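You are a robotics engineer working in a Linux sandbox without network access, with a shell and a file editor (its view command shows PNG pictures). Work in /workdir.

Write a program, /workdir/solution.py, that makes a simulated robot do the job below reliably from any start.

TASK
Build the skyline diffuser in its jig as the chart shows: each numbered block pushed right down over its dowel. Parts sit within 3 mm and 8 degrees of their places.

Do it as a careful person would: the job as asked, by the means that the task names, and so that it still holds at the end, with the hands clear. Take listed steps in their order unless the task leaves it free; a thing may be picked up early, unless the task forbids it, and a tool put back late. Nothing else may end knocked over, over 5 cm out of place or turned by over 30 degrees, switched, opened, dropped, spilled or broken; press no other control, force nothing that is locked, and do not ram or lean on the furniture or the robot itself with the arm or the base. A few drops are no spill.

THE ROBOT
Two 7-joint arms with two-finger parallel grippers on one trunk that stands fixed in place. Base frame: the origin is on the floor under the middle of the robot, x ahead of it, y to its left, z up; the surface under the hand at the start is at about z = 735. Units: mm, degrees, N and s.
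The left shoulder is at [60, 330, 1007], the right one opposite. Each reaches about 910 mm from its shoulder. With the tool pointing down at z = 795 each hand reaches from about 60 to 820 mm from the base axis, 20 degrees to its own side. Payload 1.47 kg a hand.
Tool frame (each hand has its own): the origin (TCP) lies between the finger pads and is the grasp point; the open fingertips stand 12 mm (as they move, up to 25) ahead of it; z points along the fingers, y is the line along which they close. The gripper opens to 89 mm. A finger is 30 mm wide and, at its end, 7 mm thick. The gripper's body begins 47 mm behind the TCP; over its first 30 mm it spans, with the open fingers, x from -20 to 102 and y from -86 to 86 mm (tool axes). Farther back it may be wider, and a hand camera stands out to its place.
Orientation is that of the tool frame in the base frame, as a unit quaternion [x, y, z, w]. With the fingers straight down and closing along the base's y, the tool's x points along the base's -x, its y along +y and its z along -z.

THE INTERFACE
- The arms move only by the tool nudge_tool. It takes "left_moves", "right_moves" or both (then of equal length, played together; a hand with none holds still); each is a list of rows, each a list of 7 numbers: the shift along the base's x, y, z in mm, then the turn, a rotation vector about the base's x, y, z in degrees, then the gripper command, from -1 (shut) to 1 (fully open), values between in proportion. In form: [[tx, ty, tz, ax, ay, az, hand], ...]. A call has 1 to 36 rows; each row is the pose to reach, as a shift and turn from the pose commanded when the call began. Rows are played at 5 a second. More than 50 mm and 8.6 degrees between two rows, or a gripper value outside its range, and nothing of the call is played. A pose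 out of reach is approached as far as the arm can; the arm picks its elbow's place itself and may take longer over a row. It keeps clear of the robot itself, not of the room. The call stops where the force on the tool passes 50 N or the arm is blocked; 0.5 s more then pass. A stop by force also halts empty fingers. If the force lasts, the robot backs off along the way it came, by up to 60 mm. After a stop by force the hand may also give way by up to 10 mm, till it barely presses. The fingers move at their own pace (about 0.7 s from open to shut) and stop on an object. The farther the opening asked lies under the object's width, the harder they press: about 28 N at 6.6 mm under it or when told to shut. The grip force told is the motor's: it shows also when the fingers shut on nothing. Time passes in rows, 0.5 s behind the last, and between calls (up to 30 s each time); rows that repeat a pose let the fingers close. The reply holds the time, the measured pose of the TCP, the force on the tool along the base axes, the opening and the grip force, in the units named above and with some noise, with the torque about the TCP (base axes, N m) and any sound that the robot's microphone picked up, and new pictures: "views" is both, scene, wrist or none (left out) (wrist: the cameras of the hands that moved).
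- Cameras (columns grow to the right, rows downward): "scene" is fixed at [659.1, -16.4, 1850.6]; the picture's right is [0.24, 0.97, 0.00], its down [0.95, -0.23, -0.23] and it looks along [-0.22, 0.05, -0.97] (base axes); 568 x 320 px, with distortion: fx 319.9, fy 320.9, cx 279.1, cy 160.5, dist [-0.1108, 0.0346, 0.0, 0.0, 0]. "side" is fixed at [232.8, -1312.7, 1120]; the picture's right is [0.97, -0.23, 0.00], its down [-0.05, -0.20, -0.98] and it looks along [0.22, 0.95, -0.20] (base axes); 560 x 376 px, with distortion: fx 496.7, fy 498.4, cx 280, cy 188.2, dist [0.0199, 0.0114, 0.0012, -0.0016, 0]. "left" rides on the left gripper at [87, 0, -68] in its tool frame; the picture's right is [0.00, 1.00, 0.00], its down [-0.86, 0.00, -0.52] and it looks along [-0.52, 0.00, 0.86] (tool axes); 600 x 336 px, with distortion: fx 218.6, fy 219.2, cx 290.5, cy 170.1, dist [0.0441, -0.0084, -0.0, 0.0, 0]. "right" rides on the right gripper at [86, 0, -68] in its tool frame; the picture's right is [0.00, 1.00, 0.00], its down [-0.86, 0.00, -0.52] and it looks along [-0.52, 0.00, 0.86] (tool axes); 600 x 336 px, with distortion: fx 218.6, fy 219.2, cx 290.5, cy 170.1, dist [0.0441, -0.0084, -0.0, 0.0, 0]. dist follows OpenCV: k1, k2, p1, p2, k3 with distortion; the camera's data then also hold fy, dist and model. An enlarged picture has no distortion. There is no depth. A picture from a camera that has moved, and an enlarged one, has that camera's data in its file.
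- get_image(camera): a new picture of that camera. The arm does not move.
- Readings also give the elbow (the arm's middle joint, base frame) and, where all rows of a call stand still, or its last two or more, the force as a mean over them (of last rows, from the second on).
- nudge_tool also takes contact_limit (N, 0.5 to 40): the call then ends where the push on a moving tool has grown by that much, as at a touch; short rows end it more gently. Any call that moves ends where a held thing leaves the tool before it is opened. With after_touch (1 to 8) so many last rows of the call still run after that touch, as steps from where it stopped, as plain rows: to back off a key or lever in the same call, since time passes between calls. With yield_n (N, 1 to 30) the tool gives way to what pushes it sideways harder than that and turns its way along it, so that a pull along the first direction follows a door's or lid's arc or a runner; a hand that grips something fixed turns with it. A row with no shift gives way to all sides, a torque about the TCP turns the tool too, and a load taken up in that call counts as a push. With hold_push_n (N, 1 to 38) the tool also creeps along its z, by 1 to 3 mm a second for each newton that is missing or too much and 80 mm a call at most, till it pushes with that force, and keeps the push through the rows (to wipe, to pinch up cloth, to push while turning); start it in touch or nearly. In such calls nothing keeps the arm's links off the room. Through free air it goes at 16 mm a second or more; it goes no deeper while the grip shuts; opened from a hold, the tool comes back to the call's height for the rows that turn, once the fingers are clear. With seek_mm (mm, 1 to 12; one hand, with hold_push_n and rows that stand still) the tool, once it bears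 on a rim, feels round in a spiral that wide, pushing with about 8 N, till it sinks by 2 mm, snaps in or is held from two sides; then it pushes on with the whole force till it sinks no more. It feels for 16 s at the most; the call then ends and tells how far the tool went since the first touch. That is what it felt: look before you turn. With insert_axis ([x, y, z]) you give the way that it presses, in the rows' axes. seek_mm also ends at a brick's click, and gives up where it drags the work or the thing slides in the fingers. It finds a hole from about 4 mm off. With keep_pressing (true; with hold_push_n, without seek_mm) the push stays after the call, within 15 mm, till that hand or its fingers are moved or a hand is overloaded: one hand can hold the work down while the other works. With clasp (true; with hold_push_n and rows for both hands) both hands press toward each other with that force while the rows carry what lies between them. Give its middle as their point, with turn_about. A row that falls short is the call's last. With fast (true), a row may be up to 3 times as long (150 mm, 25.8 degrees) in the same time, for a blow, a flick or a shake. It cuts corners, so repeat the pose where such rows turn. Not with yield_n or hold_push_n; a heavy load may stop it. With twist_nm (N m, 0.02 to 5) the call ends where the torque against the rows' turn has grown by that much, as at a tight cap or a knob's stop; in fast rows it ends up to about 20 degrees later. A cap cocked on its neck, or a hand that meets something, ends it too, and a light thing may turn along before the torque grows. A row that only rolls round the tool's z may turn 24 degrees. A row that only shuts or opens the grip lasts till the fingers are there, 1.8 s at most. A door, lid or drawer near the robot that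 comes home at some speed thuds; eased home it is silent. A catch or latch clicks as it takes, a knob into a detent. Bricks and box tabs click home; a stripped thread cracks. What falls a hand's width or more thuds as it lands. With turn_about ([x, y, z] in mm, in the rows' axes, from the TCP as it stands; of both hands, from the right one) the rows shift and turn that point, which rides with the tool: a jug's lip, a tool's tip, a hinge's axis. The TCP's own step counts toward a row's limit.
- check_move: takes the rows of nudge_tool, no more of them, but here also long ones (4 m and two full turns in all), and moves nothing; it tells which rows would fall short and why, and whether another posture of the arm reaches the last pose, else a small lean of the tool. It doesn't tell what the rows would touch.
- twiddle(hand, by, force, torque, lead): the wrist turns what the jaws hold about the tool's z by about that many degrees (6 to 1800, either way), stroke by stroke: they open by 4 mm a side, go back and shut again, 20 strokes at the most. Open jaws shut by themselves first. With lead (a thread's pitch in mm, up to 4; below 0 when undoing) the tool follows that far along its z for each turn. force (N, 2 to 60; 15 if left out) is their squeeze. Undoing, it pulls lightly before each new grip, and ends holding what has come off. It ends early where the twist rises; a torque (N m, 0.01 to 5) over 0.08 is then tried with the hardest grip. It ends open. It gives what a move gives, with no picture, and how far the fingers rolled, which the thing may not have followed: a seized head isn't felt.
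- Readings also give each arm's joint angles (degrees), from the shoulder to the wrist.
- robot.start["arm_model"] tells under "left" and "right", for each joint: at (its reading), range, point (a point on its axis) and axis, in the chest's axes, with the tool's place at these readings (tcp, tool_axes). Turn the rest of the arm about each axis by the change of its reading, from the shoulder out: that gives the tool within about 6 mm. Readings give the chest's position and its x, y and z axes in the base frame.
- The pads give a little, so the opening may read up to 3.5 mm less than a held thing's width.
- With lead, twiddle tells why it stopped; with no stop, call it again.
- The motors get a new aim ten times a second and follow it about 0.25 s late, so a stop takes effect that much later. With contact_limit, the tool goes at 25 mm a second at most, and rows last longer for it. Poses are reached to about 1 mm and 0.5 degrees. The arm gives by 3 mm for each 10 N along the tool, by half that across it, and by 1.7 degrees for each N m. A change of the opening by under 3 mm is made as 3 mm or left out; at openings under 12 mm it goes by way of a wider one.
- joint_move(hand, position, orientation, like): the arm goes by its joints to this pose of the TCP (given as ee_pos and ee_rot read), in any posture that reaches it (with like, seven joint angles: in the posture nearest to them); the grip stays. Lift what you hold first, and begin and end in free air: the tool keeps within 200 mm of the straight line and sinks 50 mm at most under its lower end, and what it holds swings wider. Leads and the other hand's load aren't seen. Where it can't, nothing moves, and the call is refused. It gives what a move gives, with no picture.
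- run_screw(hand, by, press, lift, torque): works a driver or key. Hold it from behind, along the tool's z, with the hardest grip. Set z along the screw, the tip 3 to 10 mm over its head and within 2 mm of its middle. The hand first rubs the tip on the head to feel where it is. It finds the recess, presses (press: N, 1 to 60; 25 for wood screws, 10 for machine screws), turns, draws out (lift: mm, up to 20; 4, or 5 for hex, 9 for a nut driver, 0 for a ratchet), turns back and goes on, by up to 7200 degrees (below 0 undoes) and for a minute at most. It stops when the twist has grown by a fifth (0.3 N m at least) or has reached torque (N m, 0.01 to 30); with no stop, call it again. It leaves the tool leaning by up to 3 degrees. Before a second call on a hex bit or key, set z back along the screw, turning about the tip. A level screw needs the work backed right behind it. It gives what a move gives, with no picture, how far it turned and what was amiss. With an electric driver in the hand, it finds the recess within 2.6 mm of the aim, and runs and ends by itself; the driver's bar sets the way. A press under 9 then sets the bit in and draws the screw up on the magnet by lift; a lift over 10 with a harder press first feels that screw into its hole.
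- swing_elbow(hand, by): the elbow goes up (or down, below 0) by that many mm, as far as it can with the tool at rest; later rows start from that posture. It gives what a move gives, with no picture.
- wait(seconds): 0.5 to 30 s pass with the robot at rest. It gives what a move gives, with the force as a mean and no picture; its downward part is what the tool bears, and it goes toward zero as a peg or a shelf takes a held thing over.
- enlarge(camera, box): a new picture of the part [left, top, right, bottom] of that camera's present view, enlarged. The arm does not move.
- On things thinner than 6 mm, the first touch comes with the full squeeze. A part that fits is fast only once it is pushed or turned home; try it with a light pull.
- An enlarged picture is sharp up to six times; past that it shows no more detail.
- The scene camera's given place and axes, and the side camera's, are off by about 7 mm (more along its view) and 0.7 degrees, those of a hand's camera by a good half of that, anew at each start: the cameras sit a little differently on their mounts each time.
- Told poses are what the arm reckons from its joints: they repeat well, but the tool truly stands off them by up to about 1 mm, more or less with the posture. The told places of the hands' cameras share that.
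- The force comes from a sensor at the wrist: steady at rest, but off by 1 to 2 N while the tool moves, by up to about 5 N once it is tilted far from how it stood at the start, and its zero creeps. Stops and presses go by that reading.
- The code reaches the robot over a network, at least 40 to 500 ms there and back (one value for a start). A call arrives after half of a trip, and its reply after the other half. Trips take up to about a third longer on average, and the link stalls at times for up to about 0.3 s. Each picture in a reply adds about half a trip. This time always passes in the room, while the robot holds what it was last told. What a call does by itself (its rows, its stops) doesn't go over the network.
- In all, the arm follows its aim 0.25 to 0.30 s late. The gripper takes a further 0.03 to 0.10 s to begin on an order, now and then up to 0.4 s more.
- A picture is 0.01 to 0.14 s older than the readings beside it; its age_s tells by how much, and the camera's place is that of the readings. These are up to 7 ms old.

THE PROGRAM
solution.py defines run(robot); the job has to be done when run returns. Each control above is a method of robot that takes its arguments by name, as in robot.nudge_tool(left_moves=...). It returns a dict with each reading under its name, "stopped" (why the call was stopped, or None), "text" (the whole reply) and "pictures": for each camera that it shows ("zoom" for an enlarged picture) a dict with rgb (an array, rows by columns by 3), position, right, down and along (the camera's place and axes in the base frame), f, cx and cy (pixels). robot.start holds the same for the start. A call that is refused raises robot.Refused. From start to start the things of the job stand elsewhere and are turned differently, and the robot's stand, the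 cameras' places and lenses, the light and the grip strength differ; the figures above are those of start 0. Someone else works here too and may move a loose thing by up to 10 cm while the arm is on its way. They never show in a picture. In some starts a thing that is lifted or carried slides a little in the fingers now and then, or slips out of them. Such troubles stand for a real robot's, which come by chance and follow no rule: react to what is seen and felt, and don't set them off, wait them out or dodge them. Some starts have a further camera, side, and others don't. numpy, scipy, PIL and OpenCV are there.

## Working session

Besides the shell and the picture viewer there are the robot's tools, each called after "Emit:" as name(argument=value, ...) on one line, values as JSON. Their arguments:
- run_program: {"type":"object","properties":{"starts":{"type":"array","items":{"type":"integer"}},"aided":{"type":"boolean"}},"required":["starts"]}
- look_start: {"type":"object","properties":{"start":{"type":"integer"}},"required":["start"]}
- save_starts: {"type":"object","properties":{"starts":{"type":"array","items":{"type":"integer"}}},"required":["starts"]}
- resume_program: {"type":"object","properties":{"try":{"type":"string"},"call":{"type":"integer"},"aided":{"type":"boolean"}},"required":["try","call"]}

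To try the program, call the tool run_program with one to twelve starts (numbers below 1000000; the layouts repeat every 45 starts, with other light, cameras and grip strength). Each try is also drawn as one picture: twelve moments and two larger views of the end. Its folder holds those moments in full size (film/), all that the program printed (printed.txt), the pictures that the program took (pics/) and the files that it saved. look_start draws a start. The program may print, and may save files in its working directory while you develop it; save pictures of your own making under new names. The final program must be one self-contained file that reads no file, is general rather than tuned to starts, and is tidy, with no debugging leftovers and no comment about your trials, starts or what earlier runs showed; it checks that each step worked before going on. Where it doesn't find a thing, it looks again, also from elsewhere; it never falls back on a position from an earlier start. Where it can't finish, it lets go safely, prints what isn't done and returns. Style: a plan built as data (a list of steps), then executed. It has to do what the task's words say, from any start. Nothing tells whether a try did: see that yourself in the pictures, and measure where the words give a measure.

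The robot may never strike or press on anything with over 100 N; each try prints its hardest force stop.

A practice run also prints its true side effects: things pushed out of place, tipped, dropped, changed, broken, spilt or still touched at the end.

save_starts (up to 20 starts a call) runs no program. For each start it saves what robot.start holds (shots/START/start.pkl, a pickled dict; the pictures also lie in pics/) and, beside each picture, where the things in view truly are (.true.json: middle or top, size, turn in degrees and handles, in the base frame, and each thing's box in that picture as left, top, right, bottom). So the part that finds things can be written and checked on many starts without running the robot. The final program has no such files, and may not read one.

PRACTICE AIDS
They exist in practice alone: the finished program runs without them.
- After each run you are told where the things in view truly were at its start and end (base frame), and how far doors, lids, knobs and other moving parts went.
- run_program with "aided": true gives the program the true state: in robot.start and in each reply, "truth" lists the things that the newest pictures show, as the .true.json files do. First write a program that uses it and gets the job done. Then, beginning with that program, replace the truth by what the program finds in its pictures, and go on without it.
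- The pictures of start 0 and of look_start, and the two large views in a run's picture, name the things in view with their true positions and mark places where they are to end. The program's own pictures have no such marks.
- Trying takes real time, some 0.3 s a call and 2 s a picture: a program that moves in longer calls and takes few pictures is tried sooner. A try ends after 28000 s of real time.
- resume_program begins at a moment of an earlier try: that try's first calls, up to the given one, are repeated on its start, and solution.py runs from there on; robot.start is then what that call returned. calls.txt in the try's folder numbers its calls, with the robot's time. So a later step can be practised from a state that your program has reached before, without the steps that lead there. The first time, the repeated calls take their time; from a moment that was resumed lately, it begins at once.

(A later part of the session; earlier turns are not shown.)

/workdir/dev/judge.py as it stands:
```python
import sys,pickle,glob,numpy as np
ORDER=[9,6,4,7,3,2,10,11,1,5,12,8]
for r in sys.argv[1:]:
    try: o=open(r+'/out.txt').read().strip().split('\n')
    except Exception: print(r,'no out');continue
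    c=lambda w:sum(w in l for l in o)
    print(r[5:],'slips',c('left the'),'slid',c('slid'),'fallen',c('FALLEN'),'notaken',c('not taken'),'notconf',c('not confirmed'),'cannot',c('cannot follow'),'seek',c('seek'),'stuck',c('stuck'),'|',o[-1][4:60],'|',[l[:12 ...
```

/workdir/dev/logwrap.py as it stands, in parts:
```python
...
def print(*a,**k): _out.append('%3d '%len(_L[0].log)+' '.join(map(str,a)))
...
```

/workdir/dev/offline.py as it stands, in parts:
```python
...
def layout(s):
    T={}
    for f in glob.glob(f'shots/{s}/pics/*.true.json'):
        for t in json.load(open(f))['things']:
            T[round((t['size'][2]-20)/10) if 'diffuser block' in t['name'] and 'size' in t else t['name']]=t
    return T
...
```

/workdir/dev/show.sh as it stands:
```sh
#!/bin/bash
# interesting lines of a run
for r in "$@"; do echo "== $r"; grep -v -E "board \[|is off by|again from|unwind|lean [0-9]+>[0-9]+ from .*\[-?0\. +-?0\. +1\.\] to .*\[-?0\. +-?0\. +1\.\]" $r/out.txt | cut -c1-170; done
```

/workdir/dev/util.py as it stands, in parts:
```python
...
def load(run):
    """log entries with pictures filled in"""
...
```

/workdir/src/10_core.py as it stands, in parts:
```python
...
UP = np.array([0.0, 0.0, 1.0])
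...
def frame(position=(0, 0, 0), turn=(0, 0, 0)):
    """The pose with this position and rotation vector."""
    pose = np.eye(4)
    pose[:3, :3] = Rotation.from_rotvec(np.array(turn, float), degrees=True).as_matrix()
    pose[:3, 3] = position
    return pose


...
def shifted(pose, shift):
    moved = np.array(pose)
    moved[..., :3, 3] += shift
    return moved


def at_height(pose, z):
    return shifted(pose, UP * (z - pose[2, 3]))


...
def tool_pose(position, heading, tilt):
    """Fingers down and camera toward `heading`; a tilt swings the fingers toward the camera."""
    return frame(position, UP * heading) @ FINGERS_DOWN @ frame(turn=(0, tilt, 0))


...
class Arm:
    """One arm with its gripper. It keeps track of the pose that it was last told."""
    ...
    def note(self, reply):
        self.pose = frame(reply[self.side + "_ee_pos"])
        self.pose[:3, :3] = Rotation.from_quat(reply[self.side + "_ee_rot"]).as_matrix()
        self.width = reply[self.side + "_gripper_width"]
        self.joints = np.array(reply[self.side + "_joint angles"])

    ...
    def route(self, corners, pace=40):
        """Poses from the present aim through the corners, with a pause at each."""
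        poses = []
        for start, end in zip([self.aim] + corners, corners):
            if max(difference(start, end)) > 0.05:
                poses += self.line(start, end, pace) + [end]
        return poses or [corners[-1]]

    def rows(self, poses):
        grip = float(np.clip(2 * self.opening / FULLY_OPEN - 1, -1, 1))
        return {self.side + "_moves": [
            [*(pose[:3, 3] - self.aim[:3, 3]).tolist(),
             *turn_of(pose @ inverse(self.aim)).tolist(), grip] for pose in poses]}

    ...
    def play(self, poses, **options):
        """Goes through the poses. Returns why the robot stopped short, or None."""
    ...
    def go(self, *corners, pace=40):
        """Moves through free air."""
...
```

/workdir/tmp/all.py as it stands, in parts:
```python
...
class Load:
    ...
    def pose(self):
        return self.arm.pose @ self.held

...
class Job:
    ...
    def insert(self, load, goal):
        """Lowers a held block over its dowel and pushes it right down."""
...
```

Emit:
run_program(starts=[37,38,39,40,41,43,44,24,34,35], aided=true)

```text
start 37: the program ran to its end; ended at 922 s after 654 calls; force stops 0; side effects: none; picture: runs/020_start37/film.png
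truly, at the start (base frame, mm): birch diffuser block middle [506.0, 334.0, 790.0], turned -11.0 degrees; birch diffuser block middle [542.0, 201.0, 750.0], turned -92.0 degrees; walnut diffuser block middle [506.0, 96.0, 785.0], turned -164.0 degrees; cherry diffuser block middle [556.0, -257.0, 755.0], turned 117.0 degrees; oak diffuser block middle [652.0, -345.0, 780.0], turned 166.0 degrees; oak diffuser block middle [507.0, -405.0, 760.0], turned -50.0 degrees; oak diffuser block middle [585.0, 299.0, 800.0], turned -133.0 degrees; walnut diffuser block middle [674.0, 145.0, 805.0], turned -75.0 degrees; cherry diffuser block middle [691.0, 223.0, 795.0], turned 98.0 degrees; birch diffuser block middle [615.0, -187.0, 770.0], turned 138.0 degrees; walnut diffuser block middle [724.0, -202.0, 765.0], turned 139.0 degrees; cherry diffuser block middle [687.0, -453.0, 775.0], turned -85.0 degrees; diffuser board middle [655.0, -20.0, 747.0], turned -90.0 degrees; diffuser chart middle [902.0, -276.0, 868.0], turned -93.0 degrees
truly, at the end (base frame, mm): birch diffuser block middle [708.0, 43.0, 802.0], turned 0.0 degrees; birch diffuser block middle [625.0, 42.0, 762.0], turned 0.0 degrees; walnut diffuser block middle [624.0, -82.0, 797.0], turned -180.0 degrees; cherry diffuser block middle [666.0, 1.0, 767.0], turned 90.0 degrees; oak diffuser block middle [708.0, -82.0, 792.0], turned 180.0 degrees; oak diffuser block middle [666.0, 43.0, 772.0], turned 1.0 degrees; oak diffuser block middle [666.0, -82.0, 812.0], turned -180.0 degrees; walnut diffuser block middle [624.0, -41.0, 817.0], turned -90.0 degrees; cherry diffuser block middle [666.0, -41.0, 807.0], turned -180.0 degrees; birch diffuser block middle [624.0, 1.0, 782.0], turned -90.0 degrees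; walnut diffuser block middle [708.0, -40.0, 777.0], turned 90.0 degrees; cherry diffuser block middle [708.0, 1.0, 787.0], turned 0.0 degrees
truly, parts that move: brown spares box inner wall turns from 90 (shut) to 0 (open) degrees: -0 at the start, -0 to -0 on the way, -0 at the end
654   inspect 12 [0.3 0.  0.6] -0.7
655 cpu 45 s, calls 655, test drops 6

start 38: the program ran to its end; ended at 1305 s after 804 calls; force stops 0; side effects: none; picture: runs/020_start38/film.png
truly, at the start (base frame, mm): birch diffuser block middle [464.0, 404.0, 790.0], turned 20.0 degrees; birch diffuser block middle [450.0, 296.0, 750.0], turned 150.0 degrees; walnut diffuser block middle [647.0, 197.0, 785.0], turned -87.0 degrees; cherry diffuser block middle [454.0, -46.0, 755.0], turned -49.0 degrees; oak diffuser block middle [513.0, -232.0, 780.0], turned -112.0 degrees; oak diffuser block middle [554.0, -378.0, 760.0], turned -57.0 degrees; oak diffuser block middle [736.0, 367.0, 800.0], turned -45.0 degrees; walnut diffuser block middle [585.0, 306.0, 805.0], turned -108.0 degrees; cherry diffuser block middle [709.0, 264.0, 795.0], turned -174.0 degrees; birch diffuser block middle [639.0, -162.0, 770.0], turned -108.0 degrees; walnut diffuser block middle [707.0, -182.0, 765.0], turned 97.0 degrees; cherry diffuser block middle [649.0, -301.0, 775.0], turned -6.0 degrees; diffuser board middle [605.0, 30.0, 747.0], turned -90.0 degrees
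truly, at the end (base frame, mm): birch diffuser block middle [656.0, 92.0, 802.0], turned -90.0 degrees; birch diffuser block middle [573.0, 92.0, 762.0], turned -179.0 degrees; walnut diffuser block middle [574.0, -33.0, 797.0], turned -89.0 degrees; cherry diffuser block middle [614.0, 51.0, 767.0], turned -87.0 degrees; oak diffuser block middle [657.0, -33.0, 792.0], turned -89.0 degrees; oak diffuser block middle [614.0, 92.0, 772.0], turned 0.0 degrees; oak diffuser block middle [767.0, 387.0, 800.0], turned -2.0 degrees; walnut diffuser block middle [687.0, 299.0, 755.0], turned -84.0 degrees; cherry diffuser block middle [615.0, 9.0, 807.0], turned 180.0 degrees; birch diffuser block middle [573.0, 50.0, 782.0], turned -86.0 degrees; walnut diffuser block middle [656.0, 9.0, 777.0], turned -178.0 degrees; cherry diffuser block middle [656.0, 50.0, 787.0], turned 3.0 degrees; binding post pack middle [540.0, -605.0, 746.0], turned -86.0 degrees
truly, parts that move: brown spares box inner wall turns from 90 (shut) to 0 (open) degrees: -0 at the start, -0 to -0 on the way, -0 at the end; brown spares box wall top turns from 90 (shut) to 0 (open) degrees: -0 at the start, -0 to -0 on the way, -0 at the end
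805 Not done: seat block 11, seat block 12, check all blocks, take the hands away
805 cpu 211 s, calls 805, test drops 5

start 39: the program ran to its end; ended at 1106 s after 757 calls; force stops 0; side effects: none; picture: runs/020_start39/film.png
truly, at the start (base frame, mm): birch diffuser block middle [636.0, 393.0, 790.0], turned 173.0 degrees; birch diffuser block middle [445.0, 281.0, 750.0], turned -163.0 degrees; walnut diffuser block middle [517.0, 202.0, 785.0], turned -106.0 degrees; cherry diffuser block middle [495.0, -169.0, 755.0], turned -104.0 degrees; oak diffuser block middle [598.0, -108.0, 780.0], turned -67.0 degrees; oak diffuser block middle [534.0, -321.0, 760.0], turned 7.0 degrees; oak diffuser block middle [750.0, 333.0, 800.0], turned 159.0 degrees; walnut diffuser block middle [615.0, 222.0, 805.0], turned -51.0 degrees; cherry diffuser block middle [694.0, 237.0, 795.0], turned 156.0 degrees; birch diffuser block middle [681.0, -106.0, 770.0], turned -78.0 degrees; walnut diffuser block middle [578.0, -210.0, 765.0], turned -57.0 degrees; cherry diffuser block middle [662.0, -294.0, 775.0], turned -69.0 degrees; diffuser board middle [605.0, 30.0, 747.0], turned -90.0 degrees
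truly, at the end (base frame, mm): birch diffuser block middle [658.0, 92.0, 802.0], turned 90.0 degrees; birch diffuser block middle [575.0, 92.0, 762.0], turned 0.0 degrees; walnut diffuser block middle [574.0, -33.0, 797.0], turned -89.0 degrees; cherry diffuser block middle [616.0, 50.0, 767.0], turned -180.0 degrees; oak diffuser block middle [658.0, -33.0, 792.0], turned -90.0 degrees; oak diffuser block middle [616.0, 92.0, 772.0], turned 0.0 degrees; oak diffuser block middle [616.0, -32.0, 812.0], turned 90.0 degrees; walnut diffuser block middle [575.0, 9.0, 817.0], turned -90.0 degrees; cherry diffuser block middle [616.0, 8.0, 807.0], turned -180.0 degrees; birch diffuser block middle [575.0, 51.0, 782.0], turned -90.0 degrees; walnut diffuser block middle [658.0, 9.0, 777.0], turned -90.0 degrees; cherry diffuser block middle [658.0, 51.0, 787.0], turned -90.0 degrees; binding post pack middle [540.0, -605.0, 746.0], turned -86.0 degrees
truly, parts that move: brown spares box inner wall turns from 90 (shut) to 0 (open) degrees: -0 at the start, -0 to -0 on the way, -0 at the end; brown spares box right front ear turns from 90 (shut) to 0 (open) degrees: -0 at the start, -0 to -0 on the way, -0 at the end; brown spares box wall top turns from 90 (shut) to 0 (open) degrees: -0 at the start, -0 to -0 on the way, -0 at the end
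757   inspect 12 [ 1.5 -2.5  2. ] 0.2
758 cpu 55 s, calls 758, test drops 6

start 40: the program ran to its end; ended at 469 s after 292 calls; force stops 0; side effects: none; picture: runs/020_start40/film.png
truly, at the start (base frame, mm): birch diffuser block middle [571.0, 298.0, 790.0], turned 7.0 degrees; birch diffuser block middle [418.0, 108.0, 750.0], turned -23.0 degrees; walnut diffuser block middle [356.0, 29.0, 785.0], turned 105.0 degrees; cherry diffuser block middle [450.0, -289.0, 755.0], turned -56.0 degrees; oak diffuser block middle [474.0, -399.0, 780.0], turned 168.0 degrees; oak diffuser block middle [483.0, -518.0, 760.0], turned 175.0 degrees; oak diffuser block middle [537.0, 210.0, 800.0], turned -140.0 degrees; walnut diffuser block middle [586.0, 103.0, 805.0], turned -90.0 degrees; cherry diffuser block middle [516.0, 45.0, 795.0], turned 65.0 degrees; birch diffuser block middle [580.0, -266.0, 770.0], turned -74.0 degrees; walnut diffuser block middle [571.0, -340.0, 765.0], turned -125.0 degrees; cherry diffuser block middle [569.0, -486.0, 775.0], turned -89.0 degrees; diffuser chart middle [755.0, -368.0, 868.0], turned -79.0 degrees; diffuser board middle [505.0, -120.0, 747.0], turned -90.0 degrees; leaflet middle [791.0, 120.0, 868.0], turned 90.0 degrees
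truly, at the end (base frame, mm): birch diffuser block middle [557.0, -57.0, 802.0], turned 0.0 degrees; birch diffuser block middle [474.0, -57.0, 762.0], turned -89.0 degrees; walnut diffuser block middle [475.0, -182.0, 797.0], turned 90.0 degrees; cherry diffuser block middle [516.0, -98.0, 767.0], turned -89.0 degrees; oak diffuser block middle [558.0, -182.0, 792.0], turned -179.0 degrees; oak diffuser block middle [516.0, -58.0, 772.0], turned -89.0 degrees; oak diffuser block middle [516.0, -182.0, 812.0], turned -180.0 degrees; walnut diffuser block middle [474.0, -141.0, 817.0], turned 0.0 degrees; cherry diffuser block middle [516.0, -140.0, 807.0], turned 91.0 degrees; birch diffuser block middle [474.0, -99.0, 782.0], turned -89.0 degrees; walnut diffuser block middle [558.0, -141.0, 777.0], turned -90.0 degrees; cherry diffuser block middle [558.0, -98.0, 787.0], turned 1.0 degrees
truly, parts that move: brown spares box inner wall turns from 90 (shut) to 0 (open) degrees: -0 at the start, -0 to -0 on the way, -0 at the end
292   inspect 12 [-0.1 -0.   0.9] -0.1
293 cpu 28 s, calls 293, test drops 1

start 41: the program ran to its end; ended at 668 s after 480 calls; force stops 0; side effects: none; picture: runs/020_start41/film.png
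truly, at the start (base frame, mm): birch diffuser block middle [587.0, 299.0, 790.0], turned -116.0 degrees; birch diffuser block middle [575.0, 230.0, 750.0], turned -113.0 degrees; walnut diffuser block middle [424.0, 214.0, 785.0], turned 44.0 degrees; cherry diffuser block middle [430.0, -91.0, 755.0], turned 61.0 degrees; oak diffuser block middle [542.0, -338.0, 780.0], turned -119.0 degrees; oak diffuser block middle [509.0, -430.0, 760.0], turned -6.0 degrees; oak diffuser block middle [527.0, 382.0, 800.0], turned -19.0 degrees; walnut diffuser block middle [666.0, 248.0, 805.0], turned -123.0 degrees; cherry diffuser block middle [700.0, 113.0, 795.0], turned -88.0 degrees; birch diffuser block middle [642.0, -172.0, 770.0], turned -70.0 degrees; walnut diffuser block middle [587.0, -251.0, 765.0], turned 14.0 degrees; cherry diffuser block middle [699.0, -394.0, 775.0], turned 149.0 degrees; diffuser board middle [605.0, -20.0, 747.0], turned -90.0 degrees
truly, at the end (base frame, mm): birch diffuser block middle [658.0, 42.0, 802.0], turned -179.0 degrees; birch diffuser block middle [575.0, 42.0, 762.0], turned -90.0 degrees; walnut diffuser block middle [574.0, -82.0, 797.0], turned 0.0 degrees; cherry diffuser block middle [616.0, 0.0, 767.0], turned -90.0 degrees; oak diffuser block middle [658.0, -83.0, 792.0], turned -90.0 degrees; oak diffuser block middle [616.0, 42.0, 772.0], turned 0.0 degrees; oak diffuser block middle [527.0, 382.0, 800.0], turned -19.0 degrees; walnut diffuser block middle [666.0, 248.0, 805.0], turned -123.0 degrees; cherry diffuser block middle [743.0, 40.0, 760.0], turned -159.0 degrees; birch diffuser block middle [574.0, 1.0, 782.0], turned -90.0 degrees; walnut diffuser block middle [657.0, -41.0, 777.0], turned 0.0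 degrees; cherry diffuser block middle [658.0, 0.0, 787.0], turned 180.0 degrees
truly, parts that move: brown spares box inner wall turns from 90 (shut) to 0 (open) degrees: -0 at the start, -0 to -0 on the way, -0 at the end; brown spares box wall top turns from 90 (shut) to 0 (open) degrees: -0 at the start, -0 to -0 on the way, -0 at the end
481 Not done: seat block 10, seat block 11, seat block 12, check all blocks, take the hands away
481 cpu 38 s, calls 481, test drops 3

start 43: the program ran to its end; ended at 1313 s after 866 calls; force stops 0; side effects: none; picture: runs/020_start43/film.png
truly, at the start (base frame, mm): birch diffuser block middle [507.0, 249.0, 790.0], turned 2.0 degrees; birch diffuser block middle [403.0, 143.0, 750.0], turned -110.0 degrees; walnut diffuser block middle [503.0, 97.0, 785.0], turned -77.0 degrees; cherry diffuser block middle [394.0, -157.0, 755.0], turned -64.0 degrees; oak diffuser block middle [464.0, -327.0, 780.0], turned -69.0 degrees; oak diffuser block middle [535.0, -501.0, 760.0], turned 118.0 degrees; oak diffuser block middle [647.0, 238.0, 800.0], turned 16.0 degrees; walnut diffuser block middle [579.0, 212.0, 805.0], turned -97.0 degrees; cherry diffuser block middle [598.0, 94.0, 795.0], turned -7.0 degrees; birch diffuser block middle [618.0, -223.0, 770.0], turned 162.0 degrees; walnut diffuser block middle [548.0, -265.0, 765.0], turned 68.0 degrees; cherry diffuser block middle [604.0, -394.0, 775.0], turned 11.0 degrees; diffuser board middle [555.0, -70.0, 747.0], turned -90.0 degrees
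truly, at the end (base frame, mm): birch diffuser block middle [608.0, -8.0, 802.0], turned 0.0 degrees; birch diffuser block middle [524.0, -8.0, 762.0], turned 0.0 degrees; walnut diffuser block middle [525.0, -133.0, 797.0], turned -90.0 degrees; cherry diffuser block middle [566.0, -49.0, 767.0], turned -90.0 degrees; oak diffuser block middle [608.0, -133.0, 792.0], turned 0.0 degrees; oak diffuser block middle [566.0, -7.0, 772.0], turned -180.0 degrees; oak diffuser block middle [751.0, 204.0, 758.0], turned -8.0 degrees; walnut diffuser block middle [579.0, 212.0, 805.0], turned -97.0 degrees; cherry diffuser block middle [566.0, -91.0, 807.0], turned 0.0 degrees; birch diffuser block middle [524.0, -50.0, 782.0], turned 90.0 degrees; walnut diffuser block middle [608.0, -91.0, 777.0], turned 91.0 degrees; cherry diffuser block middle [608.0, -49.0, 787.0], turned 90.0 degrees
truly, parts that move: brown spares box inner wall turns from 90 (shut) to 0 (open) degrees: -0 at the start, -0 to -0 on the way, -0 at the end; brown spares box wall top turns from 90 (shut) to 0 (open) degrees: -0 at the start, -0 to -0 on the way, -0 at the end
867 Not done: seat block 11, seat block 12, check all blocks, take the hands away
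867 cpu 68 s, calls 867, test drops 6

start 44: the program ran to its end; ended at 6299 s after 4123 calls; force stops 0; side effects: none; picture: runs/020_start44/film.png
truly, at the start (base frame, mm): birch diffuser block middle [637.0, 333.0, 790.0], turned 153.0 degrees; birch diffuser block middle [489.0, 198.0, 750.0], turned -66.0 degrees; walnut diffuser block middle [423.0, 84.0, 785.0], turned -82.0 degrees; cherry diffuser block middle [419.0, -141.0, 755.0], turned -63.0 degrees; oak diffuser block middle [539.0, -376.0, 780.0], turned 11.0 degrees; oak diffuser block middle [562.0, -471.0, 760.0], turned 163.0 degrees; oak diffuser block middle [719.0, 278.0, 800.0], turned -152.0 degrees; walnut diffuser block middle [647.0, 205.0, 805.0], turned -58.0 degrees; cherry diffuser block middle [706.0, 86.0, 795.0], turned -101.0 degrees; birch diffuser block middle [606.0, -242.0, 770.0], turned 26.0 degrees; walnut diffuser block middle [661.0, -349.0, 765.0], turned -64.0 degrees; cherry diffuser block middle [709.0, -478.0, 775.0], turned 146.0 degrees; diffuser board middle [605.0, -70.0, 747.0], turned -90.0 degrees; leaflet middle [891.0, 170.0, 868.0], turned 90.0 degrees
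truly, at the end (base frame, mm): birch diffuser block middle [637.0, 333.0, 790.0], turned 153.0 degrees; birch diffuser block middle [575.0, -8.0, 762.0], turned -89.0 degrees; walnut diffuser block middle [496.0, -108.0, 761.0], turned 167.0 degrees; cherry diffuser block middle [616.0, -50.0, 767.0], turned -89.0 degrees; oak diffuser block middle [658.0, -133.0, 792.0], turned 91.0 degrees; oak diffuser block middle [616.0, -8.0, 772.0], turned 91.0 degrees; oak diffuser block middle [719.0, 278.0, 800.0], turned -152.0 degrees; walnut diffuser block middle [647.0, 205.0, 805.0], turned -58.0 degrees; cherry diffuser block middle [706.0, 86.0, 795.0], turned -101.0 degrees; birch diffuser block middle [574.0, -50.0, 782.0], turned 1.0 degrees; walnut diffuser block middle [658.0, -91.0, 777.0], turned -89.0 degrees; cherry diffuser block middle [658.0, -50.0, 787.0], turned -89.0 degrees
truly, parts that move: brown spares box inner wall turns from 90 (shut) to 0 (open) degrees: -0 at the start, -0 to -0 on the way, -0 at the end
4124 Not done: seat block 8, seat block 9, seat block 10, seat block 11, seat block 12, check all blocks, take the hands
4124 cpu 349 s, calls 4124, test drops 5

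start 24: the program ran to its end; ended at 1181 s after 886 calls; force stops 0; side effects: none; picture: runs/020_start24/film.png
truly, at the start (base frame, mm): birch diffuser block middle [448.0, 327.0, 790.0], turned 177.0 degrees; birch diffuser block middle [459.0, 119.0, 750.0], turned -69.0 degrees; walnut diffuser block middle [598.0, 141.0, 785.0], turned -132.0 degrees; cherry diffuser block middle [500.0, -242.0, 755.0], turned 82.0 degrees; oak diffuser block middle [417.0, -265.0, 780.0], turned 172.0 degrees; oak diffuser block middle [577.0, -245.0, 760.0], turned -80.0 degrees; oak diffuser block middle [642.0, 240.0, 800.0], turned 65.0 degrees; walnut diffuser block middle [554.0, 249.0, 805.0], turned -1.0 degrees; cherry diffuser block middle [684.0, 120.0, 795.0], turned -52.0 degrees; birch diffuser block middle [600.0, -154.0, 770.0], turned -3.0 degrees; walnut diffuser block middle [549.0, -324.0, 765.0], turned 146.0 degrees; cherry diffuser block middle [604.0, -433.0, 775.0], turned -2.0 degrees; diffuser board middle [555.0, -20.0, 747.0], turned -90.0 degrees; diffuser chart middle [797.0, -291.0, 868.0], turned -98.0 degrees
truly, at the end (base frame, mm): birch diffuser block middle [607.0, 43.0, 802.0], turned -180.0 degrees; birch diffuser block middle [524.0, 43.0, 762.0], turned -89.0 degrees; walnut diffuser block middle [525.0, -82.0, 797.0], turned -89.0 degrees; cherry diffuser block middle [566.0, 1.0, 767.0], turned 91.0 degrees; oak diffuser block middle [608.0, -82.0, 792.0], turned -179.0 degrees; oak diffuser block middle [566.0, 43.0, 772.0], turned -89.0 degrees; oak diffuser block middle [642.0, 240.0, 800.0], turned 65.0 degrees; walnut diffuser block middle [554.0, 249.0, 805.0], turned -1.0 degrees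; cherry diffuser block middle [806.0, 121.0, 758.0], turned 155.0 degrees; birch diffuser block middle [524.0, 1.0, 782.0], turned 2.0 degrees; walnut diffuser block middle [607.0, -40.0, 777.0], turned -179.0 degrees; cherry diffuser block middle [607.0, 1.0, 787.0], turned 1.0 degrees; binding post pack middle [490.0, -655.0, 746.0], turned -86.0 degrees
truly, parts that move: brown spares box inner wall turns from 90 (shut) to 0 (open) degrees: -0 at the start, -0 to -0 on the way, -0 at the end; brown spares box wall top turns from 90 (shut) to 0 (open) degrees: -0 at the start, -0 to -0 on the way, -0 at the end; brown spares box right front ear turns from 90 (shut) to 0 (open) degrees: -0 at the start, -0 to -0 on the way, -0 at the end; brown spares box right side turns from 90 (shut) to 0 (open) degrees: 0 at the start, 0 to 0 on the way, 0 at the end; brown spares box front wall turns from 90 (shut) to 0 (open) degrees: -0 at the start, -0 to -0 on the way, -0 at the end
887 Not done: seat block 10, seat block 11, seat block 12, check all blocks, take the hands away
887 cpu 69 s, calls 887, test drops 6

start 34: the program ran to its end; ended at 1550 s after 1062 calls; force stops 0; side effects: none; picture: runs/020_start34/film.png
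truly, at the start (base frame, mm): birch diffuser block middle [383.0, 122.0, 790.0], turned 102.0 degrees; birch diffuser block middle [415.0, -34.0, 750.0], turned 105.0 degrees; walnut diffuser block middle [401.0, -119.0, 785.0], turned 20.0 degrees; cherry diffuser block middle [428.0, -290.0, 755.0], turned 165.0 degrees; oak diffuser block middle [513.0, -343.0, 780.0], turned -97.0 degrees; oak diffuser block middle [469.0, -461.0, 760.0], turned 13.0 degrees; oak diffuser block middle [585.0, 169.0, 800.0], turned -112.0 degrees; walnut diffuser block middle [584.0, 34.0, 805.0], turned -76.0 degrees; cherry diffuser block middle [675.0, -5.0, 795.0], turned 168.0 degrees; birch diffuser block middle [617.0, -313.0, 770.0], turned -145.0 degrees; walnut diffuser block middle [554.0, -453.0, 765.0], turned -88.0 degrees; cherry diffuser block middle [554.0, -576.0, 775.0], turned 102.0 degrees; diffuser board middle [555.0, -170.0, 747.0], turned -90.0 degrees
truly, at the end (base frame, mm): birch diffuser block middle [607.0, -107.0, 802.0], turned 91.0 degrees; birch diffuser block middle [523.0, -107.0, 762.0], turned 91.0 degrees; walnut diffuser block middle [525.0, -232.0, 797.0], turned 1.0 degrees; cherry diffuser block middle [566.0, -148.0, 767.0], turned 2.0 degrees; oak diffuser block middle [608.0, -232.0, 792.0], turned -89.0 degrees; oak diffuser block middle [566.0, -107.0, 772.0], turned 91.0 degrees; oak diffuser block middle [566.0, -232.0, 812.0], turned -89.0 degrees; walnut diffuser block middle [525.0, -191.0, 817.0], turned -89.0 degrees; cherry diffuser block middle [566.0, -190.0, 807.0], turned 90.0 degrees; birch diffuser block middle [524.0, -149.0, 782.0], turned -179.0 degrees; walnut diffuser block middle [607.0, -190.0, 777.0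], turned -88.0 degrees; cherry diffuser block middle [607.0, -148.0, 787.0], turned -89.0 degrees
truly, parts that move: brown spares box inner wall turns from 90 (shut) to 0 (open) degrees: -0 at the start, -0 to -0 on the way, -0 at the end; brown spares box right front ear turns from 90 (shut) to 0 (open) degrees: -0 at the start, -0 to -0 on the way, -0 at the end; brown spares box wall top turns from 90 (shut) to 0 (open) degrees: -0 at the start, -0 to -0 on the way, -0 at the end
1062   inspect 12 [-0.5  0.5  0.1] 0.5
1063 cpu 109 s, calls 1063, test drops 6

start 35: the program ran to its end; ended at 1495 s after 832 calls; force stops 0; side effects: none; picture: runs/020_start35/film.png
truly, at the start (base frame, mm): birch diffuser block middle [578.0, 328.0, 790.0], turned 145.0 degrees; birch diffuser block middle [681.0, 148.0, 750.0], turned -121.0 degrees; walnut diffuser block middle [519.0, 98.0, 785.0], turned -90.0 degrees; cherry diffuser block middle [502.0, -118.0, 755.0], turned 50.0 degrees; oak diffuser block middle [510.0, -217.0, 780.0], turned 159.0 degrees; oak diffuser block middle [636.0, -474.0, 760.0], turned 105.0 degrees; oak diffuser block middle [782.0, 236.0, 800.0], turned -133.0 degrees; walnut diffuser block middle [653.0, 228.0, 805.0], turned -56.0 degrees; cherry diffuser block middle [695.0, 71.0, 795.0], turned -174.0 degrees; birch diffuser block middle [700.0, -235.0, 770.0], turned -124.0 degrees; walnut diffuser block middle [581.0, -382.0, 765.0], turned -161.0 degrees; cherry diffuser block middle [717.0, -455.0, 775.0], turned -44.0 degrees; diffuser board middle [655.0, -70.0, 747.0], turned -90.0 degrees
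truly, at the end (base frame, mm): birch diffuser block middle [707.0, -8.0, 802.0], turned -90.0 degrees; birch diffuser block middle [624.0, -8.0, 762.0], turned -180.0 degrees; walnut diffuser block middle [624.0, -132.0, 797.0], turned -91.0 degrees; cherry diffuser block middle [666.0, -48.0, 767.0], turned 91.0 degrees; oak diffuser block middle [708.0, -132.0, 792.0], turned 1.0 degrees; oak diffuser block middle [666.0, -7.0, 772.0], turned -180.0 degrees; oak diffuser block middle [666.0, -132.0, 812.0], turned -180.0 degrees; walnut diffuser block middle [624.0, -91.0, 817.0], turned 0.0 degrees; cherry diffuser block middle [665.0, -91.0, 807.0], turned 90.0 degrees; birch diffuser block middle [624.0, -49.0, 782.0], turned -89.0 degrees; walnut diffuser block middle [708.0, -90.0, 777.0], turned -179.0 degrees; cherry diffuser block middle [707.0, -48.0, 787.0], turned -89.0 degrees
truly, parts that move: brown spares box inner wall turns from 90 (shut) to 0 (open) degrees: -0 at the start, -0 to -0 on the way, -0 at the end
832   inspect 12 [0.2 0.  1.1] -0.3
833 cpu 70 s, calls 833, test drops 6
```

```bash
cd /workdir; python3 dev/judge.py runs/020_* | cut -c1-330; for s in 38 41 43 24; do dev/show.sh runs/020_start$s | grep -v inspect | tail -22 | cut -c1-150; done; grep -c . tmp/rp0.txt; grep FAIL tmp/rp0.txt
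```

```text
020_start24 slips 0 slid 2 fallen 6 notaken 1 notconf 1 cannot 1 seek 1 stuck 0 | cpu 69 s, calls 887, test drops 6 | ['668 Could not seat block 10: blocks [10] were not found', '776 Could not seat block 10: blocks [10] were not found', '886 Could not seat block 10: blocks [10] were not found']
020_start34 slips 3 slid 7 fallen 8 notaken 1 notconf 5 cannot 10 seek 3 stuck 0 |  cpu 109 s, calls 1063, test drops 6 | []
020_start35 slips 0 slid 2 fallen 6 notaken 0 notconf 4 cannot 0 seek 0 stuck 0 | cpu 70 s, calls 833, test drops 6 | []
020_start37 slips 0 slid 1 fallen 3 notaken 1 notconf 1 cannot 0 seek 0 stuck 0 | cpu 45 s, calls 655, test drops 6 | []
020_start38 slips 0 slid 5 fallen 8 notaken 0 notconf 1 cannot 0 seek 4 stuck 0 | cpu 211 s, calls 805, test drops 5 | ['315 Could not seat block 8: no way was found to bring block 8 to its dowel', '372 Could not seat block 8: no way was found to bring block 8 to its dowel', '697 Could not seat block 11: no way was found to brin
020_start39 slips 0 slid 2 fallen 6 notaken 0 notconf 0 cannot 2 seek 0 stuck 0 | cpu 55 s, calls 758, test drops 6 | []
020_start40 slips 0 slid 0 fallen 0 notaken 0 notconf 0 cannot 0 seek 0 stuck 0 | cpu 28 s, calls 293, test drops 1 | []
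020_start41 slips 0 slid 1 fallen 4 notaken 0 notconf 0 cannot 0 seek 0 stuck 0 | cpu 38 s, calls 481, test drops 3 | ['376 Could not seat block 10: no way was found to bring block 10 to its dowel', '428 Could not seat block 10: no way was found to bring block 10 to its dowel', '480 Could not seat block 10: no way was found to b
020_start43 slips 2 slid 0 fallen 9 notaken 0 notconf 0 cannot 0 seek 0 stuck 0 | cpu 68 s, calls 867, test drops 6 | ['772 Could not seat block 11: no way was found to bring block 11 to its dowel', '819 Could not seat block 11: no way was found to bring block 11 to its dowel', '866 Could not seat block 11: no way was found to b
020_start44 slips 0 slid 2 fallen 60 notaken 1 notconf 60 cannot 0 seek 3 stuck 0 |  cpu 349 s, calls 4124, test drops 5 | ['1612 Could not seat block 8: block 8 did not go down over its dowel', '2866 Could not seat block 8: block 8 did not go down over its dowel', '4122 Could not seat block 8: block 8 did not go down over its d
506   slid [ 2.1 -0.2  0.7] 0.1
541 Block 9: TEST DROP at [553.3, 262.9, 994.1]
577 FALLEN [12]
595   fit 12 [688.8 298.3 754.3] [0.99 0.1  0.  ] up [-1.    0.01  0.  ] shares 0.70 0.00 -0.07
595   truth 12 [687.0, 299.0, 755.0] yaw -84.0 tilt 90 ERR [ 1.8 -0.7  0. ] lean 90
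606 Block 9: TEST DROP at [588.5, 212.0, 944.4]
643 FALLEN [12]
661   fit 12 [688.7 298.4 754.3] [0.99 0.1  0.  ] up [-1.    0.02  0.  ] shares 0.71 0.01 -0.07
661   truth 12 [687.0, 299.0, 755.0] yaw -84.0 tilt 90 ERR [ 1.7 -0.6  0. ] lean 90
676   seek from 11.9
678   slid [ 0.4 -0.  -0.8] -0.7
697 Could not seat block 11: no way was found to bring block 11 to its dowel
732 FALLEN [12]
750   fit 12 [688.6 298.6 753.6] [0.99 0.11 0.  ] up [0. 1. 0.] shares 0.89 0.00 -0.09
750   truth 12 [687.0, 299.0, 755.0] yaw -84.0 tilt 90 ERR [ 1.6 -0.4  0. ] lean 90
750 Could not seat block 11: no way was found to bring block 11 to its dowel
785 FALLEN [12]
803   fit 12 [688.5 298.8 753.5] [0.99 0.11 0.  ] up [0.01 1.   0.  ] shares 0.89 0.00 -0.10
803   truth 12 [687.0, 299.0, 755.0] yaw -84.0 tilt 90 ERR [ 1.5 -0.2  0. ] lean 90
803 Could not seat block 11: no way was found to bring block 11 to its dowel
805 Not done: seat block 11, seat block 12, check all blocks, take the hands away
805 cpu 211 s, calls 805, test drops 5
118 FALLEN [2]
140   fit 2 [398.9 -71.5 754.6] [-0.61  0.79 -0.01] up [-0.01 -1.   -0.01] shares 0.89 0.00 -0.03
140   truth 2 [399.0, -71.0, 755.0] yaw 127.0 tilt 90 ERR [-0.1 -0.5  0. ] lean 90
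140 move 2 right cost 12 lean 30>60 from [399. -71. 755.] [-0.6  0.8  0. ] to [464. -65. 755.] [0. 0. 1.]
144   as known 0.66 0.02
149   slid [ 1.9 -0.3  0.6] -0.2
249 Block 7: TEST DROP at [587.1, -237.8, 904.9]
322 Block 10: TEST DROP at [655.6, 35.6, 984.6]
357 FALLEN [10]
376   fit 10 [744.3  40.1 758.2] [ 0.36 -0.93 -0.01] up [-0.3   0.95 -0.01] shares 0.82 0.00 -0.05
376   truth 10 [743.0, 40.0, 760.0] yaw -159.0 tilt 90 ERR [ 1.3  0.1 -1.8] lean 91
376 Could not seat block 10: no way was found to bring block 10 to its dowel
409 FALLEN [10]
428   fit 10 [744.2  39.8 758.2] [ 0.36 -0.93 -0.01] up [-0.3   0.95 -0.01] shares 0.82 0.00 -0.05
428   truth 10 [743.0, 40.0, 760.0] yaw -159.0 tilt 90 ERR [ 1.2 -0.2 -1.8] lean 91
428 Could not seat block 10: no way was found to bring block 10 to its dowel
461 FALLEN [10]
480   fit 10 [744.2  39.8 758. ] [ 0.36 -0.93 -0.01] up [ 0.31 -0.95 -0.01] shares 0.82 0.00 -0.05
480   truth 10 [743.0, 40.0, 760.0] yaw -159.0 tilt 90 ERR [ 1.2 -0.2 -2. ] lean 91
480 Could not seat block 10: no way was found to bring block 10 to its dowel
481 Not done: seat block 10, seat block 11, seat block 12, check all blocks, take the hands away
481 cpu 38 s, calls 481, test drops 3
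524   as known 0.97 0.00
546 Block 5: TEST DROP at [532.8, -76.2, 871.9]
581 FALLEN [5]
603   fit 5 [ 521.8 -116.2  768. ] [-0.95 -0.31 -0.  ] up [-0.96  0.28 -0.  ] shares 0.67 0.00 0.16
603   truth 5 [520.0, -114.0, 774.0] yaw 111.0 tilt 90 ERR [ 1.8 -2.2 -6. ] lean 90
603 move 5 right cost 20 lean 47>45 from [ 522. -116.  768.] [-1.  -0.3 -0. ] to [ 394. -128.  770.] [0. 0. 1.]
607   as known 0.88 0.00
725 Block 11: stopped in row 5 (left hand): the held thing left the tool; the commanded pose is now the measured one
760 FALLEN [11]
772   fit 11 [753.8 202.6 757. ] [ 0.88 -0.47  0.02] up [-0.03  1.    0.02] shares 0.99 0.00 -0.03
772   truth 11 [751.0, 204.0, 758.0] yaw -8.0 tilt 90 ERR [ 2.8 -1.4 -3. ] lean 90
772 Could not seat block 11: no way was found to bring block 11 to its dowel
807 FALLEN [11]
819   fit 11 [753.7 202.8 757.2] [ 0.88 -0.47  0.02] up [ 0.02 -1.    0.02] shares 0.99 0.00 -0.03
819   truth 11 [751.0, 204.0, 758.0] yaw -8.0 tilt 90 ERR [ 2.7 -1.2 -3. ] lean 90
819 Could not seat block 11: no way was found to bring block 11 to its dowel
854 FALLEN [11]
866   fit 11 [753.9 202.6 757. ] [ 0.88 -0.47  0.01] up [-0.03  1.    0.01] shares 0.99 0.00 -0.03
866   truth 11 [751.0, 204.0, 758.0] yaw -8.0 tilt 90 ERR [ 2.9 -1.4 -3. ] lean 90
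866 Could not seat block 11: no way was found to bring block 11 to its dowel
867 Not done: seat block 11, seat block 12, check all blocks, take the hands away
867 cpu 68 s, calls 867, test drops 6
602   fit 10 [806.  121.  762.1] [0.99 0.08 0.1 ] up [0.18 0.98 0.1 ] shares 0.73 0.16 0.02
624   fit 10 [ 530.3 -809.3  786.9] [ 0.86  0.44 -0.25] up [-0.85  0.46 -0.25] shares 1.00 0.00 0.48
645   fit 10 [561.4 -47.3 798.4] [ 0.11 -0.69 -0.72] up [-0.69  0.06 -0.72] shares 0.10 0.02 0.01
668   fit 10 [ 501.9 -798.2  767.6] [ 0.85  0.49 -0.21] up [-0.45 -0.87 -0.21] shares 0.93 0.00 0.43
668   truth 10 [806.0, 121.0, 758.0] yaw 155.0 tilt 90 ERR None 
668 Could not seat block 10: blocks [10] were not found
701 FALLEN [10]
710   fit 10 [805.6 121.6 761.5] [0.99 0.07 0.09] up [ 0.98 -0.18  0.09] shares 0.73 0.17 0.03
732   fit 10 [ 527.7 -821.6  791.8] [-0.74 -0.65  0.19] up [0.83 0.52 0.19] shares 1.00 0.00 0.47
753   fit 10 [563.3 -42.  797.7] [ 0.07 -0.74 -0.67] up [-0.15 -0.73 -0.67] shares 0.10 0.01 0.01
776   fit 10 [ 499.2 -799.8  767. ] [ 0.83  0.51 -0.2 ] up [-0.47 -0.86 -0.2 ] shares 0.94 0.00 0.43
776   truth 10 [806.0, 121.0, 758.0] yaw 155.0 tilt 90 ERR None 
776 Could not seat block 10: blocks [10] were not found
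809 FALLEN [10]
820   fit 10 [806.  121.  760.8] [0.99 0.07 0.09] up [0.15 0.98 0.09] shares 0.72 0.15 0.05
842   fit 10 [ 532.6 -814.5  780. ] [ 0.84  0.48 -0.24] up [-0.85  0.46 -0.24] shares 1.00 0.00 0.51
863   fit 10 [565.4 -38.5 791.9] [ 0.05 -0.83 -0.56] up [ 0.83 -0.01 -0.56] shares 0.10 0.01 0.02
886   fit 10 [ 500.4 -799.2  766.9] [ 0.85  0.5  -0.19] up [-0.87  0.44 -0.19] shares 0.93 0.00 0.43
886   truth 10 [806.0, 121.0, 758.0] yaw 155.0 tilt 90 ERR None 
886 Could not seat block 10: blocks [10] were not found
887 Not done: seat block 10, seat block 11, seat block 12, check all blocks, take the hands away
887 cpu 69 s, calls 887, test drops 6
150
0 s 38 bx 615.0 n 8 pitch 90 own [129.  84.] dir -87.0 5s FAIL
33 s 39 bx 615.0 n 6 pitch 90 own [  77. -173.] dir -88.0 9s FAIL
```

```bash
cd /workdir && dev/show.sh runs/020_start44 | grep -n "" | sed -n '/Block 8/,$p' | head -50 | cut -c1-160; grep -h inspect runs/020_start{37,39,40,34,35}/out.txt | awk '{$1="";print}' | tr '\n' ';' | sed 's/inspect//g'
```

```text
21:412 Block 8: TEST DROP at [524.5, -59.6, 922.8]
22:447 FALLEN [8]
23:471   fit 8 [ 498.2 -109.2  760. ] [-0.22 -0.98  0.01] up [-0.41 -0.91  0.01] shares 0.74 0.02 -0.01
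24:471   truth 8 [496.0, -108.0, 761.0] yaw 167.0 tilt 90 ERR [ 2.2 -1.2 -1. ] lean 89
25:471 move 8 left cost 18 lean 37>60 from [ 498. -109.  760.] [-0.2 -1.   0. ] to [ 466. -161.  785.] [0. 0. 1.]
26:477   as known 0.33 0.14
27:477   not confirmed 8
28:512 FALLEN [8]
29:535   fit 8 [ 498.2 -109.2  760. ] [-0.22 -0.98  0.  ] up [0.41 0.91 0.  ] shares 0.74 0.02 -0.02
30:535   truth 8 [496.0, -108.0, 761.0] yaw 167.0 tilt 90 ERR [ 2.2 -1.2 -1. ] lean 90
31:535 move 8 left cost 18 lean 38>60 from [ 498. -109.  760.] [-0.2 -1.   0. ] to [ 466. -161.  785.] [0. 0. 1.]
32:541   as known 0.31 0.15
33:541   not confirmed 8
34:575 FALLEN [8]
35:597   fit 8 [ 498.2 -109.1  760.2] [-0.22 -0.98 -0.  ] up [-0.41 -0.91 -0.  ] shares 0.74 0.02 -0.02
36:597   truth 8 [496.0, -108.0, 761.0] yaw 167.0 tilt 90 ERR [ 2.2 -1.1 -0.8] lean 90
37:597 move 8 left cost 18 lean 38>60 from [ 498. -109.  760.] [-0.2 -1.  -0. ] to [ 466. -161.  785.] [0. 0. 1.]
38:603   as known 0.31 0.13
39:603   not confirmed 8
40:637 FALLEN [8]
41:659   fit 8 [ 498.1 -109.   760.1] [-0.22 -0.98 -0.  ] up [-0.91  0.41 -0.  ] shares 0.74 0.02 -0.02
42:659   truth 8 [496.0, -108.0, 761.0] yaw 167.0 tilt 90 ERR [ 2.1 -1.  -0.9] lean 90
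43:659 move 8 left cost 18 lean 38>60 from [ 498. -109.  760.] [-0.2 -1.  -0. ] to [ 466. -161.  785.] [0. 0. 1.]
44:665   as known 0.30 0.16
45:665   not confirmed 8
46:700 FALLEN [8]
47:722   fit 8 [ 498.  -109.   760.2] [-0.22 -0.97  0.  ] up [-0.91  0.41  0.  ] shares 0.75 0.02 -0.02
48:722   truth 8 [496.0, -108.0, 761.0] yaw 167.0 tilt 90 ERR [ 2.  -1.  -0.8] lean 90
49:722 move 8 left cost 18 lean 38>60 from [ 498. -109.  760.] [-0.2 -1.   0. ] to [ 466. -161.  785.] [0. 0. 1.]
50:728   as known 0.31 0.15
51:728   not confirmed 8
52:764 FALLEN [8]
53:786   fit 8 [ 498.3 -109.1  760.2] [-0.21 -0.98  0.  ] up [ 0.91 -0.41  0.  ] shares 0.75 0.02 -0.02
54:786   truth 8 [496.0, -108.0, 761.0] yaw 167.0 tilt 90 ERR [ 2.3 -1.1 -0.8] lean 90
55:786 move 8 left cost 18 lean 38>60 from [ 498. -109.  760.] [-0.2 -1.   0. ] to [ 466. -161.  785.] [0. 0. 1.]
56:792   as known 0.35 0.13
57:792   not confirmed 8
58:827 FALLEN [8]
59:849   fit 8 [ 498.  -109.2  760. ] [-0.22 -0.98  0.  ] up [ 0.91 -0.41  0.  ] shares 0.74 0.02 -0.02
60:849   truth 8 [496.0, -108.0, 761.0] yaw 167.0 tilt 90 ERR [ 2.  -1.2 -1. ] lean 90
61:849 move 8 left cost 18 lean 38>60 from [ 498. -109.  760.] [-0.2 -1.   0. ] to [ 466. -161.  785.] [0. 0. 1.]
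62:855   as known 0.35 0.13
63:855   not confirmed 8
64:890 FALLEN [8]
65:912   fit 8 [ 498.2 -108.8  760.2] [-0.22 -0.98  0.  ] up [-0.41 -0.91  0.  ] shares 0.75 0.02 -0.02
66:912   truth 8 [496.0, -108.0, 761.0] yaw 167.0 tilt 90 ERR [ 2.2 -0.8 -0.8] lean 90
67:912 move 8 left cost 18 lean 38>60 from [ 498. -109.  760.] [-0.2 -1.   0. ] to [ 466. -161.  785.] [0. 0. 1.]
68:918   as known 0.35 0.13
69:918   not confirmed 8
70:953 FALLEN [8]
  1 [ 1.3 -1. 0.5] 0.0;  2 [0.6 0.1 1.3] -0.0;  3 [ 0.7 -0.5 1.3] 0.0;  4 [ 0.4 -0.1 0.5] -0.2;  5 [ 0.5 -0.8 -0. ] -0.2;  6 [ 0.5 -1.1 -0.1] -0.4;  7 [0.2 0.4 0. ] 0.1;  8 [0.5 1. 0.7] 0.0;  9 [ 0.3 -0.7 -0.9] -1.0;  10 [-0.1 0.1 0.4] -0.1;  11 [0.4 1.1 0.3] -0.2;  12 [0.3 0. 0.6] -0.7;  1 [ 0.8 -2.5 0.2] 0.3;  2 [ 0.8 -2. 0.3] 0.3;  3 [ 0.6 -2.4 0.5] -0.1;  4 [ 0.2 -1.3 1.4] 0.5;  5 [ 1.2 -2.3 -0.1] 0.7;  6 [-0.2 -1.9 1.2] 0.3;  7 [ 0.8 -1.7 0.9] 0.8;  8 [ 0.6 -1. 3.1] 1.6;  9 [-0.3 -2. 0.3] -0.3;  10 [ 0.4 -2.3 1.5] 0.8;  11 [ 1.5 -1.1 1.5] 0.8;  12 [ 1.5 -2.5 2. ] 0.2;  1 [ 1.4 -1.2 -0.3] 0.9;  2 [ 1.7 -0.6 1.2] 0.7;  3 [ 1.7 -1.5 0.6] 0.2;  4 [-0.2 -2. 1.3] 0.3;  5 [ 1.4 -1.4 -0. ] 0.6;  6 [-0.1 -1.5 0.4] 0.4;  7 [-0.2 -1.2 1.3] 1.3;  8 [0.4 0.1 1.6] 0.1;  9 [-0. -1.7 -1.1] -1.0;  10 [-0.1 0.8 0.4] 1.0;  11 [-0.1 0.6 1. ] -0.1;  12 [-0.1 -0. 0.9] -0.1;  1 [ 1.8 -1.2 -0.4] 1.0;  2 [ 2.2 -0.8 0.7] 1.4;  3 [ 2.2 -0.8 0.2] 0.7;  4 [-1.2 -1.5 0.7] 1.6;  5 [ 1.7 -1.1 -0. ] 0.6;  6 [-0.7 -1.5 -0.2] 0.9;  7 [-0.6 -1.4 1.2] 1.0;  8 [-0.4 0.4 0.5] 0.8;  9 [-1.2 -1. -1.5] -0.6;  10 [-1.2 1. -0.4] 0.0;  11 [-0.9 0.8 0.2] 0.9;  12 [-0.5 0.5 0.1] 0.5;  1 [ 1.6 -1.3 0.3] 0.1;  2 [0.8 0.1 2.2] 0.7;  3 [ 0.9 -0.7 1.2] -0.3;  4 [-0.2 -0.7 2.3] 0.8;  5 [ 1. -0.2 -0.1] 0.3;  6 [-0.1 -1.5 0.8] -0.3;  7 [-0. -0.8 1.3] 0.9;  8 [0.1 0.7 2.1] -1.6;  9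 [-0.5 -2. -1.1] -1.1;  10 [-0.6 -0.1 0.6] 0.1;  11 [0.1 1.2 0.6] -0.5;  12 [0.2 0. 1.1] -0.3;
```

```bash
cd /workdir && python3 - <<'E'
import json,glob,pickle,numpy as np,os
seen={}
for s in sorted(map(int,os.listdir('shots'))):
    T=[t for f in glob.glob(f'shots/{s}/pics/*.true.json') for t in json.load(open(f))['things']]
    b=[t for t in T if t['name']=='diffuser board']
    if not b: continue
    for t in T:
        if 'block' not in t['name'] and t['name']!='diffuser board':
            own=np.subtract(t['centre'],b[0]['centre'])-(10,0,0)
            if own[0]<450 and abs(own[1])<900: seen.setdefault(t['name'],set()).add((tuple(own),tuple(t.get('size',())),t['yaw']))
for f in glob.glob('runs/0[12]*/log.pkl'):
    try:L=pickle.load(open(f,'rb'))
    except Exception: continue
    T=[t for x in L if isinstance(x[2],dict) for t in x[2].get('truth',[])]
    b=[t for t in T if t['name']=='diffuser board']
    if not b: continue
    for t in T:
        if 'block' not in t['name'] and t['name']!='diffuser board':
            own=np.subtract(t['centre'],b[0]['centre'])-(10,0,0)
            if own[0]<450 and abs(own[1])<900: seen.setdefault(t['name'],set()).add((tuple(own),tuple(t.get('size',())),t['yaw']))
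for k,v in seen.items(): print(k,len(v),[(tuple(map(int,a)),b,c) for a,b,c in sorted(v)[:3]])
E
cat > solution.py <<'E'
import numpy as np
E
cat src/10_core.py src/20_view.py >> solution.py
cat >> solution.py <<'E'
def run(robot):
    arm=Arm(robot,'left')
    def blk():
        r=robot.get_image(camera='scene');r2=robot.get_image(camera='left')
        t=[t for t in r['truth']+r2['truth'] if 'block' in t['name'] and t['size'][2]==30]
        return t[0] if t else None
    arm.opening=0
    arm.go(tool_pose((400,330,1050),0,15))
    t=blk();print(t['centre'],t['yaw'])
    for tilt,push,shift in ((0,5,(-40,0,0)),(45,5,(40,0,0)),(45,8,(-40,0,0)),(0,10,(40,0,0)),(30,3,(-30,0,0))):
        c=np.array(t['centre'])
        tool=tool_pose(c+UP*15,0,tilt)@frame((15*(tilt>0),0,-25))
        arm.go(at_height(tool,950),shifted(tool,UP*20))
        print(arm.play(arm.route([shifted(tool,-UP*15)],pace=3),contact_limit=4),arm.pose[:3,3]-tool[:3,3])
        r=robot.nudge_tool(**arm.rows(arm.route([shifted(arm.aim,shift)],pace=5)),hold_push_n=push,insert_axis=[0,0,-1],views='wrist')
        arm.note(r);arm.aim=arm.pose;print(r['stopped'],r['left_ft_force'],arm.pose[:3,3]-tool[:3,3])
        arm.go(at_height(arm.aim,950))
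        t=blk();print(tilt,push,shift,'->',np.array(t['centre'])-c,t['yaw'],t['tilt'])
E
python3 - <<'E'
import sys;sys.path.insert(0,'/workdir/dev')
import os;os.chdir('/workdir')
from offline import *
for s in (4,5,6,7):
    T=layout(s);print(s,T[1]['centre'] if 1 in T else None,[(k,T[k]['centre'][:2]) for k in range(8,13) if k in T],T['diffuser board']['centre'])
E
```

```text
4 [476.0, 125.0, 750.0] [(8, [392.0, 37.0]), (9, [390.0, 123.0]), (10, [548.0, 85.0]), (11, [619.0, 263.0]), (12, [566.0, 153.0])] [555.0, -120.0, 747.0]
5 [538.0, 106.0, 750.0] [(8, [481.0, 24.0]), (9, [439.0, 153.0]), (10, [665.0, 51.0]), (11, [711.0, 191.0]), (12, [746.0, 118.0])] [605.0, -120.0, 747.0]
6 [446.0, 166.0, 750.0] [(8, [437.0, 77.0]), (9, [464.0, 238.0]), (10, [579.0, 68.0]), (11, [628.0, 255.0]), (12, [615.0, 171.0])] [555.0, -70.0, 747.0]Traceback (most recent call last):
  File "<stdin>", line 20, in <module>
KeyError: 'yaw'
Traceback (most recent call last):
  File "<stdin>", line 5, in <module>
KeyError: 'diffuser board'
```

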